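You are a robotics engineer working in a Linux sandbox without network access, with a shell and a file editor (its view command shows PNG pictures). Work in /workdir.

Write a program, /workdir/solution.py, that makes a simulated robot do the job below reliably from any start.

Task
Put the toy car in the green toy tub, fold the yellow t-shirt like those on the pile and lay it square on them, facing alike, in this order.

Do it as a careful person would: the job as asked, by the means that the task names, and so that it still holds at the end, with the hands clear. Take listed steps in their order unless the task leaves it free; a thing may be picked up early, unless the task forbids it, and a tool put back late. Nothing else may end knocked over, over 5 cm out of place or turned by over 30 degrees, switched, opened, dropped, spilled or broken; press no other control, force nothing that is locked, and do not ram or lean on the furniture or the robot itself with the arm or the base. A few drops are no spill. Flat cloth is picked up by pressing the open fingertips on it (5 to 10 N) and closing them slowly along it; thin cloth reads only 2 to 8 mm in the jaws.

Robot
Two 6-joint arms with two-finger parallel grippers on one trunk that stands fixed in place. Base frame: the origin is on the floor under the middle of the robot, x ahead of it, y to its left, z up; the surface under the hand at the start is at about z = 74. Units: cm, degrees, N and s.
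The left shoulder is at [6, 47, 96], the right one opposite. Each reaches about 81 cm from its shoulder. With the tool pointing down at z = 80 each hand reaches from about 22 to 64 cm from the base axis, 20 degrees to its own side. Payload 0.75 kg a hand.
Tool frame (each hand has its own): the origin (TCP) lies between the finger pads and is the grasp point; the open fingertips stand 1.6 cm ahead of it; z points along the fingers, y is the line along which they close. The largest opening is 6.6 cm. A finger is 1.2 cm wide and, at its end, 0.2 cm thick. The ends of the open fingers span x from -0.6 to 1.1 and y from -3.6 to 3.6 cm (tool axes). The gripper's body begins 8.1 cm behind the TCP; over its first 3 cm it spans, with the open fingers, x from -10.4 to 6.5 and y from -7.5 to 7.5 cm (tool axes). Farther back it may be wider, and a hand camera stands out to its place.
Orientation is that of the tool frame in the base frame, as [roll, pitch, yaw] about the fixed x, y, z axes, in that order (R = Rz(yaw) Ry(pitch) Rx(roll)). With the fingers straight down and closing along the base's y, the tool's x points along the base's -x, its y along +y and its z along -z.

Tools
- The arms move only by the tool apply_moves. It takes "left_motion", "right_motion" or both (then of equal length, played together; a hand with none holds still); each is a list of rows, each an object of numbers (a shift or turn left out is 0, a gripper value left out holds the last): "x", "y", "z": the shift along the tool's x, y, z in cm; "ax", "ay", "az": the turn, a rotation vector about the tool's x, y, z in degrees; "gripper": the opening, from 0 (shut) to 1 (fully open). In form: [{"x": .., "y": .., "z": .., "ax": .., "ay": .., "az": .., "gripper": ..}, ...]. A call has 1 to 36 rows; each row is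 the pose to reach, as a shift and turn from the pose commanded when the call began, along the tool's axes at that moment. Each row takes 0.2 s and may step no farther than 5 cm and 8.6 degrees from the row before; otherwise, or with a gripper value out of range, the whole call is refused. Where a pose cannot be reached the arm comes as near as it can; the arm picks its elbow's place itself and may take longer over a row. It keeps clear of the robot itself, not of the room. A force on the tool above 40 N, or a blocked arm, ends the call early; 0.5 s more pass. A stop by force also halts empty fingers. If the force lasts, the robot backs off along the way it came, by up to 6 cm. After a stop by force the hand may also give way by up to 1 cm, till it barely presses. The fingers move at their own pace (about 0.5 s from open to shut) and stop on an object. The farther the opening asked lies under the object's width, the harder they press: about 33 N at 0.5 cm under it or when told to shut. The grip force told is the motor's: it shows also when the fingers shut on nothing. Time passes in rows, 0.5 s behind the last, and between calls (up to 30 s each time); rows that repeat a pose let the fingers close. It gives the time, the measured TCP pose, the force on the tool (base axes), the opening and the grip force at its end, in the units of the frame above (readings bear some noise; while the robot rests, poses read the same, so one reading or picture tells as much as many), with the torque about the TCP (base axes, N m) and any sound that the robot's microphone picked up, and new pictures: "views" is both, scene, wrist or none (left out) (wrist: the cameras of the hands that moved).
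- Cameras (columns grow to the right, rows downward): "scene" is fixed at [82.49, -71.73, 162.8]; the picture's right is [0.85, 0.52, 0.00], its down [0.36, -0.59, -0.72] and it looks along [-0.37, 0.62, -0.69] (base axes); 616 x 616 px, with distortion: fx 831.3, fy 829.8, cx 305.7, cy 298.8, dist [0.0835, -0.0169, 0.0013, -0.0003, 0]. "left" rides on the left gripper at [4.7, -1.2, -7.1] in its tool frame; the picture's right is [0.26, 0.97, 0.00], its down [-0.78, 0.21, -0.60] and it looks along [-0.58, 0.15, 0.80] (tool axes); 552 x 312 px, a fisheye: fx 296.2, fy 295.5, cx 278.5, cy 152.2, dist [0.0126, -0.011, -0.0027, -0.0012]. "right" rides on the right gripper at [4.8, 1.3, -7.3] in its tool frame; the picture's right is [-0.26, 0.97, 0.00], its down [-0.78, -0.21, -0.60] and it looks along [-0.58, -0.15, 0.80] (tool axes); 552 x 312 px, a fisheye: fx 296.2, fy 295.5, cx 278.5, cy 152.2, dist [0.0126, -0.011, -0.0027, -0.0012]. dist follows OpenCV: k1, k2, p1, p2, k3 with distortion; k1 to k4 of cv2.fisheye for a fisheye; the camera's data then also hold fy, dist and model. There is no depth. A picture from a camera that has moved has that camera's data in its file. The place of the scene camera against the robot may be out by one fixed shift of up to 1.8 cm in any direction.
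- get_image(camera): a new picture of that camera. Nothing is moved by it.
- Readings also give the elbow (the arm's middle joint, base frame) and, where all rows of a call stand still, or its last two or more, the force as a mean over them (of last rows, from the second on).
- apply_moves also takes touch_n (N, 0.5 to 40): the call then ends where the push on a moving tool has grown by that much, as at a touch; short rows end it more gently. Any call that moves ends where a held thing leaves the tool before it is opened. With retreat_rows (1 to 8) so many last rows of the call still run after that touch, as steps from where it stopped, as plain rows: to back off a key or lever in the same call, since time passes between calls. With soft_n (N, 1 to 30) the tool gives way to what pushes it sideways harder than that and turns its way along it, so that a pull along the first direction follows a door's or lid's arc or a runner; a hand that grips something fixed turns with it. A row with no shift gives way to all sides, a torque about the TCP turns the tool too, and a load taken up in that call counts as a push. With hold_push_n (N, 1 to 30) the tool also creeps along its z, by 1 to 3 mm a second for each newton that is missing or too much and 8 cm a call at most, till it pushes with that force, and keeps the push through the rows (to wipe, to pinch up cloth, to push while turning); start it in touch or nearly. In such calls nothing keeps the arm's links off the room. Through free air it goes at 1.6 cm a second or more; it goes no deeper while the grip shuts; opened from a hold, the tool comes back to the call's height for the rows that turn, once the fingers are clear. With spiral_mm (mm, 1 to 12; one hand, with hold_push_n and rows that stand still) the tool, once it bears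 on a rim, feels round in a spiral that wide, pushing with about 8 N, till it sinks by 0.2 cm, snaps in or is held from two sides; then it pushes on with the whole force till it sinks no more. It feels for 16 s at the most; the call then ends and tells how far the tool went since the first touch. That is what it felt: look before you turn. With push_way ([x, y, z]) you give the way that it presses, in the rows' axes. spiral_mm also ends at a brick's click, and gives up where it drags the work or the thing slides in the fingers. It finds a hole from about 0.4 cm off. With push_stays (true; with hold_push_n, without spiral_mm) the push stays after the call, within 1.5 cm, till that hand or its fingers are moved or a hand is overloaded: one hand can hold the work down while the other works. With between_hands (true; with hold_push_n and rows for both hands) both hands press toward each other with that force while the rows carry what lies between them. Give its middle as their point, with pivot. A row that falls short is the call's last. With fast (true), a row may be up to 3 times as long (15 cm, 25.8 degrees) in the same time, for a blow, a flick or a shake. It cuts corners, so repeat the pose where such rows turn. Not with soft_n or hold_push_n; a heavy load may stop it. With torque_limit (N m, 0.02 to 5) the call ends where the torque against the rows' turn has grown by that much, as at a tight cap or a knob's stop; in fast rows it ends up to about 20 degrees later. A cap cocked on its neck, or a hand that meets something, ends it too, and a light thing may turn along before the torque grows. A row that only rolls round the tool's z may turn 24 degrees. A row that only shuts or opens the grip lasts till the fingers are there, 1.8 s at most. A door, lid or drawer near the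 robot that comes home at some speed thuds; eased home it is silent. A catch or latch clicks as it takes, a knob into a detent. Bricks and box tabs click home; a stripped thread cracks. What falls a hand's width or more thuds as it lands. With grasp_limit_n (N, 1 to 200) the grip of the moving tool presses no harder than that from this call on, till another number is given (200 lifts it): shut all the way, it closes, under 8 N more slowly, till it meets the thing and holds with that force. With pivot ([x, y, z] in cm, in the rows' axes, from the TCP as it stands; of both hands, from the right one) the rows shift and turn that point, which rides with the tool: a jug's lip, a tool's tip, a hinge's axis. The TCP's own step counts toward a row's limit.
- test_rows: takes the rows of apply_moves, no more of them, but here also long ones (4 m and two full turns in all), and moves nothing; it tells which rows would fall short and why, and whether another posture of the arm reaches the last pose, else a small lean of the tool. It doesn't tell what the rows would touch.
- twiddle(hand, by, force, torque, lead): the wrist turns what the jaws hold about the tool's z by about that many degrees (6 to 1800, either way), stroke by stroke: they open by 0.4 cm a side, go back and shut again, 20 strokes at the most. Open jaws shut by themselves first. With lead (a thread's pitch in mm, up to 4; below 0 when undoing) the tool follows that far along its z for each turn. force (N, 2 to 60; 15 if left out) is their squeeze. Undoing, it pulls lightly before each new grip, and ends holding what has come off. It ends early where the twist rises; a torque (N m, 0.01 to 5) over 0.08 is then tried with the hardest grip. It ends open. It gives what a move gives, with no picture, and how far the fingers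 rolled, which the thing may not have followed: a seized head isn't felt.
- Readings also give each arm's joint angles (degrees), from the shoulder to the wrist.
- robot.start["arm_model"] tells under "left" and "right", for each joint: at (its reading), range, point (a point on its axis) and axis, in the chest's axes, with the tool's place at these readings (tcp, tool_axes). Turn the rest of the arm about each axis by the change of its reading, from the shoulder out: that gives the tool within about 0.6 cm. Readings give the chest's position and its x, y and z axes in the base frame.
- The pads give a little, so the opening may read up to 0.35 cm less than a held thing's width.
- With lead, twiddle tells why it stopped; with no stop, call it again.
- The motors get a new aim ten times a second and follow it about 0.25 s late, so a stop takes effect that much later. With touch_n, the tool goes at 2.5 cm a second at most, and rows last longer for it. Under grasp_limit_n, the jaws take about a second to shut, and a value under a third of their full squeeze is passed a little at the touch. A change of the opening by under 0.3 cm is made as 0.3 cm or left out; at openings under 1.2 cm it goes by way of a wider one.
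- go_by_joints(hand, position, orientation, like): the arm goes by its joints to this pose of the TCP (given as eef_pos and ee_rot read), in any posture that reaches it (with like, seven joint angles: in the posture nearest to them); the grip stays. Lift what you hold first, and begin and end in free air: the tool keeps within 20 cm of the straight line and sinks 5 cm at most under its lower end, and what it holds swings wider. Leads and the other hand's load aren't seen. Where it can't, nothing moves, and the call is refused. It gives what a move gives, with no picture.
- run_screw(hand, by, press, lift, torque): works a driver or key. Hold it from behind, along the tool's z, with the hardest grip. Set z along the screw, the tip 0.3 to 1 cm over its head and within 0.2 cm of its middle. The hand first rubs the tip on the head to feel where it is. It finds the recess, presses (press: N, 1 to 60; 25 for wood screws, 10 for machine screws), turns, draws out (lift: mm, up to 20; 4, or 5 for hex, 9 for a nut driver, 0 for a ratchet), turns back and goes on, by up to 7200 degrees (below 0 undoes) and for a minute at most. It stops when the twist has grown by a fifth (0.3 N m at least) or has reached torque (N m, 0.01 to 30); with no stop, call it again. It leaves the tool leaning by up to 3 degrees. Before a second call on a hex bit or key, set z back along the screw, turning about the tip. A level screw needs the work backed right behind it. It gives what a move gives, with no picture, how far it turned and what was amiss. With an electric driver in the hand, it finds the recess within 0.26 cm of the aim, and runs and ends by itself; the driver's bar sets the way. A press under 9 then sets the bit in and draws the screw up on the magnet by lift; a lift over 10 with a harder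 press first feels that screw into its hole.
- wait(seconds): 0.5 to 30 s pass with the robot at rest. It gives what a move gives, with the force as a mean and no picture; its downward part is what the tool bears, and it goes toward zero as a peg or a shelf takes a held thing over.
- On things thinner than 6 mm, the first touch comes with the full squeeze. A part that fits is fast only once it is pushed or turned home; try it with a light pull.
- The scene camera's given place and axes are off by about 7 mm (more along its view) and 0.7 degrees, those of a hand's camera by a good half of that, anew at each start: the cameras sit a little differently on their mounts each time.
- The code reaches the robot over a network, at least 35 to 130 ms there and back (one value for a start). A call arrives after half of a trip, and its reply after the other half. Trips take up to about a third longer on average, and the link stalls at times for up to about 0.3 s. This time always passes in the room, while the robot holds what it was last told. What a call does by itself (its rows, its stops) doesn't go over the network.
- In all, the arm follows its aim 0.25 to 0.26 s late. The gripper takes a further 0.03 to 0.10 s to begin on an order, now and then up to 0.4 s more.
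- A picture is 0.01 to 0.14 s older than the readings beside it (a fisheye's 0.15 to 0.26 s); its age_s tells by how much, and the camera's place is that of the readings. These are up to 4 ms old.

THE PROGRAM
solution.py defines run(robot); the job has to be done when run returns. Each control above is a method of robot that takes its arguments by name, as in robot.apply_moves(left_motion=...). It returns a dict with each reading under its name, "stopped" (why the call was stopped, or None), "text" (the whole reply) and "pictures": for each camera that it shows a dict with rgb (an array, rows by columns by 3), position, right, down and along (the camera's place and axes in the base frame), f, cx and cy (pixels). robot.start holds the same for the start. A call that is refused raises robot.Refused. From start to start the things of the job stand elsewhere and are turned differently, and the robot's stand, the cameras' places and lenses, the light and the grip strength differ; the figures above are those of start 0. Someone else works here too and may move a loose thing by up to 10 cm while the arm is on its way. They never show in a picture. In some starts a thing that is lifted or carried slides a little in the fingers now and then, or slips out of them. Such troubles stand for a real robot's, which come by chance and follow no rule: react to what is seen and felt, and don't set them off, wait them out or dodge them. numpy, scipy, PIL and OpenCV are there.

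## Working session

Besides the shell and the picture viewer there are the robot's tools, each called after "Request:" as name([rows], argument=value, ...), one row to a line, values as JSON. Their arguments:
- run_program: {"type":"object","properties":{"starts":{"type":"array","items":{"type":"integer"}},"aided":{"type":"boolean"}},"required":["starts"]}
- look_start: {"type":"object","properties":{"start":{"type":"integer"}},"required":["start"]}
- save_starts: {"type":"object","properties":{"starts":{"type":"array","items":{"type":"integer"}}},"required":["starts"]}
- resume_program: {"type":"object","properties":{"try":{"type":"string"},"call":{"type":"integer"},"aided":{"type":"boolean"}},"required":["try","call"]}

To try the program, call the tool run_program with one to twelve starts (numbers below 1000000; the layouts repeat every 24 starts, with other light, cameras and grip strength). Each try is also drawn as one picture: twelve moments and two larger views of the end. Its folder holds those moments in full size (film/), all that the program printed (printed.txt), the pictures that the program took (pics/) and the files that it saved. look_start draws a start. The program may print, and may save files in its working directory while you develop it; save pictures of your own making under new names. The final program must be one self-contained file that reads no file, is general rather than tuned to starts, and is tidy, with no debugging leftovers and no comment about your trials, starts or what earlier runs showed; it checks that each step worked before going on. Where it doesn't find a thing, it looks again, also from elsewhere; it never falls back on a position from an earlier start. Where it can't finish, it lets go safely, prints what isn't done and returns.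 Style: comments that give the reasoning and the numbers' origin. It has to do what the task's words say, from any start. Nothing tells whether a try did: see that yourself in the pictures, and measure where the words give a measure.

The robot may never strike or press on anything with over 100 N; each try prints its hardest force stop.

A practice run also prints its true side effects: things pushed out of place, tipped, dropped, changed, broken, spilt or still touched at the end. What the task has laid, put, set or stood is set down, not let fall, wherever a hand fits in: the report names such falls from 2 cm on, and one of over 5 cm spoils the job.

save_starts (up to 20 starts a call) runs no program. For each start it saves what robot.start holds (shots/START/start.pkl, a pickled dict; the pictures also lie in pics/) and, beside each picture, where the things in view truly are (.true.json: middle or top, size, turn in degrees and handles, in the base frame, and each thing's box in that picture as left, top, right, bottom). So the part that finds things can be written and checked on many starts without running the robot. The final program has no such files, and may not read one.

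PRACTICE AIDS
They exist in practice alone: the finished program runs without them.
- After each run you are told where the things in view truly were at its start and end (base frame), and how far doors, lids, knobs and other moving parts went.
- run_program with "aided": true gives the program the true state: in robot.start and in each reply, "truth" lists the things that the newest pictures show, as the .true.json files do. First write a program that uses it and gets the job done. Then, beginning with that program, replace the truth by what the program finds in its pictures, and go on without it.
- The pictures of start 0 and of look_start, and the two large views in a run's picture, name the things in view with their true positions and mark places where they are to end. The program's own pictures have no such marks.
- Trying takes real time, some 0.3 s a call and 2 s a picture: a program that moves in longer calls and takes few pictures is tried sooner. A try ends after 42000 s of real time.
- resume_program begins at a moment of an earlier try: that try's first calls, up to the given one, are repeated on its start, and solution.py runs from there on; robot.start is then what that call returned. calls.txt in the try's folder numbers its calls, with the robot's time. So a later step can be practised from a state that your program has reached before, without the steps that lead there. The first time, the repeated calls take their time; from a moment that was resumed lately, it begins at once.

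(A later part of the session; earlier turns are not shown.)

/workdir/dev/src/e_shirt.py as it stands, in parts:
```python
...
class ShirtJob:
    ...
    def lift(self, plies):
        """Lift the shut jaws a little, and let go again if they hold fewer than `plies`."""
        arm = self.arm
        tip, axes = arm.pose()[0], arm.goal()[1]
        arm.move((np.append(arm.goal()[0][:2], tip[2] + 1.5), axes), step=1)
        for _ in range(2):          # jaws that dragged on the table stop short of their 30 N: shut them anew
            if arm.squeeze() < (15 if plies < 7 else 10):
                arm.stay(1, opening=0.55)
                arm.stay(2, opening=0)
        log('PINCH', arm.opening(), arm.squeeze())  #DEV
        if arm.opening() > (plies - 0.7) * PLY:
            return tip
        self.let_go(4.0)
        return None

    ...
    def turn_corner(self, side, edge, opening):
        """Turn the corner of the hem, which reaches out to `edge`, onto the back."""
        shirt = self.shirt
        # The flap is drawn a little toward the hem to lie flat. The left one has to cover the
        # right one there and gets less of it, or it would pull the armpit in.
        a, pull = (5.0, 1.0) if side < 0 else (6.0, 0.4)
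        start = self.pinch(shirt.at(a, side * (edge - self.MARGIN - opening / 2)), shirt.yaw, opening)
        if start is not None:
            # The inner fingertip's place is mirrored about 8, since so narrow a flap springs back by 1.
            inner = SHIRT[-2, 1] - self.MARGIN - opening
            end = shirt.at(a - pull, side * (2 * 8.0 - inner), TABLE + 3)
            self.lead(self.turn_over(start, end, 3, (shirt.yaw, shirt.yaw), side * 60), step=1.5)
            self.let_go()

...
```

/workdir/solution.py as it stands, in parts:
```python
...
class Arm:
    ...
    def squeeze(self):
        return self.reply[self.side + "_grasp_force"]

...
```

```bash
cd /workdir && sleep 2; sed -n '/^# -* the shirt/,$p' solution.py | tail -n +291
```

```text
        """Slide the shirt to the right until its left cuff is in reach, or the pile is near.
        The hand draws at the folded edge, level with the shirt's middle: pushed cloth buckles."""
        for _ in range(2):
            cuff = (self.shirt.at(32, 22) - self.arm.shoulder)[:2]
            needed = cuff[1] - np.sqrt(max(self.REACH ** 2 - cuff[0] ** 2, 0))
            corners = self.shirt.local([self.pile.at(a, b) for a, b in FOLDED])
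            room = -corners[:, 1].max() - PILE.width / 2 - 3.5
            way = min(needed, room)
            if way < 2.5:
                return
            self.slide(Frame(self.shirt.origin - [0, way], self.shirt.yaw), (21.2, -6.5, CLOTH), 90)
            self.track(self.look_at(19, 4))

    def measure_strip(self):
        """Put the shirt's frame on the axis of the folded strip. Returns how far off its neck is."""
        view = self.look_at(17, 0)
        edge = seen_edge([view], "yellow", CLOTH + 0.2)
        strip = centred(edge, self.shirt, STATIONS)
        hem, neck = end_of(edge, strip, -1, (0, 4)), end_of(edge, strip, 1, (0, 3))
        if np.isnan(hem + neck):
            raise Unfinished("the ends of the folded strip were not seen")
        self.shirt = strip.moved(hem, 0)
        return neck - hem

    def fold_hem(self):
        """Lead the hem up to the collar. The shirt's frame then lies at the packet's middle."""
        # The jaws close along the strip, the outer fingertip 0.9 beyond the hem: so they take
        # both flaps with the body, and leave no loose end.
        opening, bite = 5.4, 1.8
        for _ in range(6):
            neck, strip = self.measure_strip(), self.shirt
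            if neck < 30:           # the strip is 43.5 long, the packet half of that
                self.shirt = strip.moved(neck / 2, 0)
                return
            crowded = STAND[0] + 10.1 - strip.at(bite, 0)[0]        # room for the gripper's body
            if crowded > 0:
                self.slide(strip.moved(crowded + 1, 0), (30, 0, TABLE + 1), 0)
                continue
            start = self.pinch(strip.at(bite, 0), strip.yaw + 90, opening, 7, -5)
            if start is not None:
                # The pinch stops 7.6 short of its mirror image: the ridge unrolls by 5, and the
                # hem has to end under the collar so that it doesn't show.
                self.turn_hem(strip, strip.local(start)[0], neck - bite - 7.6)
            bite, opening = bite + 1.0, JAWS
        raise Unfinished("the hem could not be folded up")

    def turn_hem(self, strip, start, goal):
        """Lead the held hem along the strip in a high arch, from which it hangs straight."""
        def pose(a, height, most=70):
            """The fingers point back along the trailing cloth as far as the reach allows. They turn
            about the hem's own line alone: any twist flips one of its corners over."""
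            tip = strip.at(a, 0, TABLE + height)
            turns = (tool(strip.yaw + 90, 0, roll) for roll in range(most, -62, -2))
            return next(((tip, axes) for axes in turns if self.arm.reaches(tip, axes)), None)

        span = goal - start
        # The arch rises 12 over a ramp up to the packet's top, and never lifts more cloth than it has passed.
        arch = [pose(start + span * t, 0.3 + 3.7 * t + min(12 * min(1, 1.3 * np.sin(np.pi * t)), t * span),
                     int(70 * min(1, 5 * t))) for t in np.linspace(0, 1, 17)[1:]]
        arch = [step for step in arch + [pose(goal, 3)] if step]
        self.lead(arch, step=1.5)
        # The pinched ridge would fall back on itself, so the opening fingers sweep it on forward.
        self.arm.move(pose(goal + 1.2, 3) or arch[-1], opening=3.0, step=0.6, rest=1)
        sweep = [pose(goal + a, height) for a, height in ((3, 3), (4.5, 3), (6, 3), (7, 8))]
        self.arm.move(*[step for step in sweep if step], step=1.2)

    # -- laying on the pile

    def measure_packet(self, height):
        """Find the folded shirt: its frame then lies at its middle. Returns its length and width."""
        view = self.arm.look(self.shirt.at(0, 0, height), self.shirt.yaw, 44, 5)
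        self.edge = seen_edge([view], "yellow", height)
        points = self.edge[0][np.linalg.norm(self.edge[0] - self.shirt.origin, axis=1) < 28]
        if len(points) < 100:
            raise Unfinished("the folded shirt was lost from sight")
        self.shirt, length, width = enclosing(points, self.shirt.yaw)
        return length, width

    def lean_of(self, pose, frame):
        """By how many degrees the fingers point along the frame."""
        return np.degrees(np.arcsin(pose[1][:, 2] @ frame.ahead))

    def swung(self, angle):
        """The pile's frame, turned about the middle of the spine."""
        return self.pile.moved(0, self.SPINE, angle).moved(0, -self.SPINE)

    def left_page(self):
        """The frame beside the pile from which a turn about the spine brings the packet onto it.
        It is swung toward the robot if the hand would else have to lean too far at its left edge."""
        for angle in range(0, 17, 2):
            page = self.swung(angle).moved(0, 2 * self.SPINE)
            pose = self.arm.level_stance(self.scoop_point(page.moved(0, 9)), page.yaw, -self.ROLL)
            if self.lean_of(pose, page) < self.LEAN - 1:
                break
        return page

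    def line_up(self):
        """Slide the packet until it lies beside the pile, like the left page of an open book.
        Returns its length and width."""
        for tries_left in (3, 2, 1, 0):
            length, width = self.measure_packet(TABLE + 1)
            if self.scene.picture().shows_moved("blue", self.pile_view):
                self.find_pile()
            wanted = self.left_page().moved(length / 2 + FOLDED[0, 0], 0)       # the near ends agree
            off, turn = wanted.local(self.shirt.origin), wrap(self.shirt.yaw - wanted.yaw)
            # The hand makes up for an error across, but the trailing edge keeps one along.
            if not tries_left or (np.all(np.abs(off) < [0.8, 2.0]) and abs(turn) < 3):
                return length, width
            self.slide(wanted, (-4.5, 0, TABLE + 1.2), 0)

    def put_on_pile(self):
        """Take the packet by the middle of its left edge, where it has eight plies, and turn it over."""
        for depth in (1.5, 2.5, 3.0, 3.5):      # the deeper the grip, the more it creases
            length, width = self.line_up()
            along = self.GRIP - length / 2
            out = np.nanmin([width / 2, *side_profile(self.edge, self.shirt, 1, [along])])
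            start = self.scoop(self.shirt.moved(along, out), depth, 7 if depth < 3 else 4)
            if start is not None and self.page_turn(start):
                return
        raise Unfinished("the folded shirt could not be taken up")

    def page_turn(self, start):
        """Turn the packet, taken up at `start`, over onto the pile. Returns whether it got there."""
        arm, pile = self.arm, self.pile
        swing, offset = wrap(self.shirt.yaw - pile.yaw), self.shirt.local(start)[1]
        (a, b), along = self.swung(swing).local(start), FOLDED[0, 0] + self.GRIP
        # A lean that the reach asked for is kept, or the packet would be twisted in its plane.
        lean = min(self.LEAN, self.lean_of(arm.goal(), self.shirt))

        def pose(frame, across, height, roll=self.ROLL):
            tip = frame.at(along, across, TABLE + height)
            # Fingers that can't roll so far out press the cloth down on the pile, so they stay higher.
            lost = abs(roll - rolled(arm.stance(tip, frame.yaw, roll, lean, 8)))
            return arm.stance(tip + 1.3 * lost / self.ROLL * UP, frame.yaw, roll, lean, 8)

        # Dragged by its edge the packet turns 2 degrees to the left; a hand that has to tilt to
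        # reach the far side of the pile turns it to the right by about that tilt, and draws it on.
        last = pose(pile, -offset - 0.7, 8.5)
        tilt = self.lean_of(last, pile) - lean
        target = pile.moved(-0.1 * tilt, 0, 0.9 * tilt - 2)
        # Going 2.2 too far and back unrolls the edge, but only fingers that lie flat push it back.
        flat = np.clip((rolled(last) - 25) / 20, 0, 1)
        far = -offset - 0.2 - 0.85 * flat
        # The arch stays lower than the packet is wide: hanging free, its flaps would fall open.
        way = [pose(self.swung(swing * share).moved((a - along) * share, 0), b - gone, height, roll)
               for share, gone, height, roll in ((1, 0, 4.5, -40), (2 / 3, 4, 8.5, 10), (1 / 3, 12, 10.5, self.ROLL))]
        way += [pose(target, *mark) for mark in ((6, 12.5), (-1, 12), (far, 8.8), (far + 2.2 * flat, 7.5))]
        arrived = self.lead(way, step=1.5) or pile.local(arm.pose()[0])[1] < 0
        # The lower finger stays where it is as the jaws open, lest it drag the lower half out.
        tip, axes = arm.goal()
        tip = tip + 1.6 * np.sign(axes[2, 1]) * axes[:, 1]
        arm.move((tip, axes), opening=4.0, step=1.2, rest=2)
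        arm.move(*[arm.raised((tip - out * pile.left, axes), tip[2] + up) for out, up in ((3, 0.5), (4, 6))],
                 step=1.5)
        return arrived

    def square_up(self):
        """Smooth the edge by which the shirt was held, and check how it lies."""
        pile, top = self.pile, TABLE + 5.2      # its silhouette is widest 1 over the pile's top
        for strokes in range(3):
            self.shirt = pile
            length, width = self.measure_packet(top)
            off, turn = pile.local(self.shirt.origin)[1], wrap(self.shirt.yaw - pile.yaw)
            # A stroke draws the shirt to the right, its collar's end most, so there is none if it
            # already lies or points too far that way.
            if strokes == 2 or off < (0.9 if strokes or turn < -3 else -0.8):
                break
            # The shirt follows a third of a stroke; one off its middle turns it. Long ones wrinkle it.
            self.stroke(np.clip(0.7 * turn - 0.5, -4, 5), np.clip(2.0 + 0.8 * off, 1.5, 2.8))
        corners = pile.local([self.shirt.at(a * length / 2, b * width / 2) for a in (-1, 1) for b in (-1, 1)])
        worst = np.abs(np.abs(corners) - FOLDED.max(0)).max()
        if worst > 2.5:             # the task's measure for a neat pile
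            raise Unfinished("an edge lies %.1f cm off the pile's" % worst)
        print("The shirt is folded to %.1f x %.1f cm and lies within %.1f cm of the pile's edges."
              % (length, width, worst))

    def stroke(self, along, length):
        """Draw the open fingertips lightly over the shirt's right edge, 1.4 over the pile's top."""
        def pose(out, height):
            return self.arm.level_stance(self.pile.at(along, -5 - out, TABLE + height), self.pile.yaw + 90)

        self.arm.travel(pose(0, 10), opening=JAWS)
        self.arm.move(pose(0, 7.5), step=1.5, rest=1)
        height = 5.6 + np.clip(TABLE + 7.5 - self.arm.pose()[0][2], -0.3, 1.5)      # allow for the sag
        self.arm.move(pose(0, height), step=1.0, rest=1)
        self.arm.move(pose(length, height), step=0.8)
        self.arm.move(pose(length, 11), step=1.5)


# ---------------------------------------------------------------- the job

def calibration_views(left, right, shirt):
    """Views of the shirt from many sides: a joint's offset shows only if they differ in its angle."""
    stops = {right: ((20, 0, 0, 48, 15), (28, 10, 35, 36, 30), (12, -10, 80, 36, 5), (30, -16, -35, 32, 5)),
             left: ((14, 10, -75, 38, 25), (28, 18, -25, 34, 10))}
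    views = []
    for arm, other in ((right, None), (left, right)):
        if other:
            other.park()
        views += [arm.look(shirt.at(a, b), shirt.yaw + turn, distance, slant)
                  for a, b, turn, distance, slant in stops[arm]]
    return views


def survey(robot, left, right, scene):
    """Find the flat shirt, and use its known outline to calibrate both arms and the cameras.

    Returns the shirt's frame and the views.
    """
    views = [owner.view(robot.start) for owner in (scene, left, right)]
    for place in search_places(right):
        plan = whole_table(views, "yellow", CLOTH, 1.0)
        if (plan.votes > 0).sum() > 400:        # a quarter of the flat shirt
            shirt = plan.best_match(SHIRT)
            views += calibration_views(left, right, shirt)
            shirt, misfits = calibrate(views, SHIRT, shirt, CLOTH)
            if np.median(misfits) < 2:          # a true fit leaves about half a pixel
                return shirt, views
            left.fault, right.fault, scene.fault = (0 * owner.fault for owner in (left, right, scene))
        left.park()
        views = [scene.picture(), right.look(np.append(place, CLOTH), 0, 50)]
    raise Unfinished("the flat shirt was not found")


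def run(robot):
    left, right, scene = Arm(robot, "left"), Arm(robot, "right"), SceneCamera(robot)
    left_to_do = "putting the car in the tub, folding the shirt and laying it on the pile"
    try:
        shirt, views = survey(robot, left, right, scene)
        right.obstacles[TUB] = CarJob(left, scene).run()
        left_to_do = "folding the shirt and laying it on the pile"
        left.park()
        job = ShirtJob(right, scene, shirt, views)
        job.fold()
        left_to_do = "laying the folded shirt square on the pile"
        job.lay()
    except (Unfinished, robot.Refused) as trouble:
        print("Not done: %s (%s)" % (left_to_do, trouble))
    for arm in (right, left):
        try:
            arm.park()
        except (Unfinished, robot.Refused) as trouble:
            print("The %s hand could not be moved clear (%s)" % (arm.side, trouble))
```

```bash
cd /workdir && python3 - <<'E'
p='/workdir/dev/src/e_shirt.py'; s=open(p).read()
def rep(a,b):
    global s
    assert s.count(a)==1,(s.count(a),a)
    s=s.replace(a,b)
rep('''        # The flap is drawn a little toward the hem to lie flat. The left one has to cover the
        # right one there and gets less of it, or it would pull the armpit in.
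''','''        # The flap is drawn a little toward the hem so that it lies flat. Any more pulls a waist
        # in at the armpit, and sooner on the left side, which is folded second.
''')
rep('''                # The pinch stops 7.6 short of its mirror image: the ridge unrolls by 5, and the
                # hem has to end under the collar so that it doesn't show.
''','''                # The pinch stops 7.6 short of its mirror image: the sweep takes the hem 6 farther,
                # and it has to end under the collar so that it doesn't show.
''')
rep('''        """Find the folded shirt''','''        """Find the folded shirt''')
rep('''            if arm.squeeze() < (15 if plies < 7 else 10):
''','''            if arm.squeeze() < (15 if plies < 7 else 10):       # a whole packet may fall apart meanwhile
''')
open(p,'w').write(s)
E
python3 dev/build.py final && grep -nE "DEV|log\(|dev_|P\[" solution.py; dev/fk.sh zzz 2>&1 | sed 's/The shirt is folded to//' | cut -c1-150; cp solution.py dev/final_060.py
```

```text
423:        redness, yellowness = np.log(red / green), np.log(green / blue)
 21.7 x 18.0 cm and lies within 0.1 cm of the pile's edges. 0 t 240 stage 6  
 21.6 x 18.0 cm and lies within 0.1 cm of the pile's edges. 1 t 256 stage 6  
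 21.7 x 18.0 cm and lies within 0.1 cm of the pile's edges. 2 t 255 stage 6  
 21.7 x 18.0 cm and lies within 0.1 cm of the pile's edges. 3 t 264 stage 6  
 21.7 x 18.0 cm and lies within 0.1 cm of the pile's edges. 4 t 262 stage 6  
 21.7 x 18.0 cm and lies within 0.1 cm of the pile's edges. 5 t 259 stage 6  
 21.6 x 18.0 cm and lies within 0.1 cm of the pile's edges. 6 t 257 stage 6  
 21.7 x 18.0 cm and lies within 0.2 cm of the pile's edges. 7 t 251 stage 6  
 21.7 x 18.0 cm and lies within 0.2 cm of the pile's edges. 8 t 255 stage 6  
 21.7 x 18.0 cm and lies within 0.1 cm of the pile's edges. 9 t 241 stage 6  
 21.7 x 18.0 cm and lies within 0.2 cm of the pile's edges. 10 t 258 stage 6  
 21.6 x 18.0 cm and lies within 0.2 cm of the pile's edges. 11 t 259 stage 6  
 21.7 x 18.1 cm and lies within 0.1 cm of the pile's edges. 12 t 271 stage 6  
 21.7 x 18.0 cm and lies within 0.3 cm of the pile's edges. 13 t 255 stage 6  
 21.7 x 18.0 cm and lies within 0.3 cm of the pile's edges. 14 t 263 stage 6  
 21.7 x 18.0 cm and lies within 0.2 cm of the pile's edges. 15 t 254 stage 6  
 21.7 x 18.0 cm and lies within 0.2 cm of the pile's edges. 16 t 252 stage 6  
 21.6 x 18.0 cm and lies within 0.2 cm of the pile's edges. 17 t 255 stage 6  
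 21.7 x 18.0 cm and lies within 0.1 cm of the pile's edges. 18 t 259 stage 6  
 21.7 x 18.0 cm and lies within 0.1 cm of the pile's edges. 19 t 268 stage 6  
 21.7 x 18.0 cm and lies within 0.1 cm of the pile's edges. 20 t 254 stage 6  
 21.7 x 18.0 cm and lies within 0.1 cm of the pile's edges. 21 t 271 stage 6  
 21.7 x 18.0 cm and lies within 0.1 cm of the pile's edges. 22 t 249 stage 6  
 21.7 x 18.0 cm and lies within 0.2 cm of the pile's edges. 23 t 255 stage 6  
```

```bash
cd /workdir && wc solution.py && cmp solution.py dev/final_060.py && echo same
```

```text
 1275  8633 66623 solution.py
same
```

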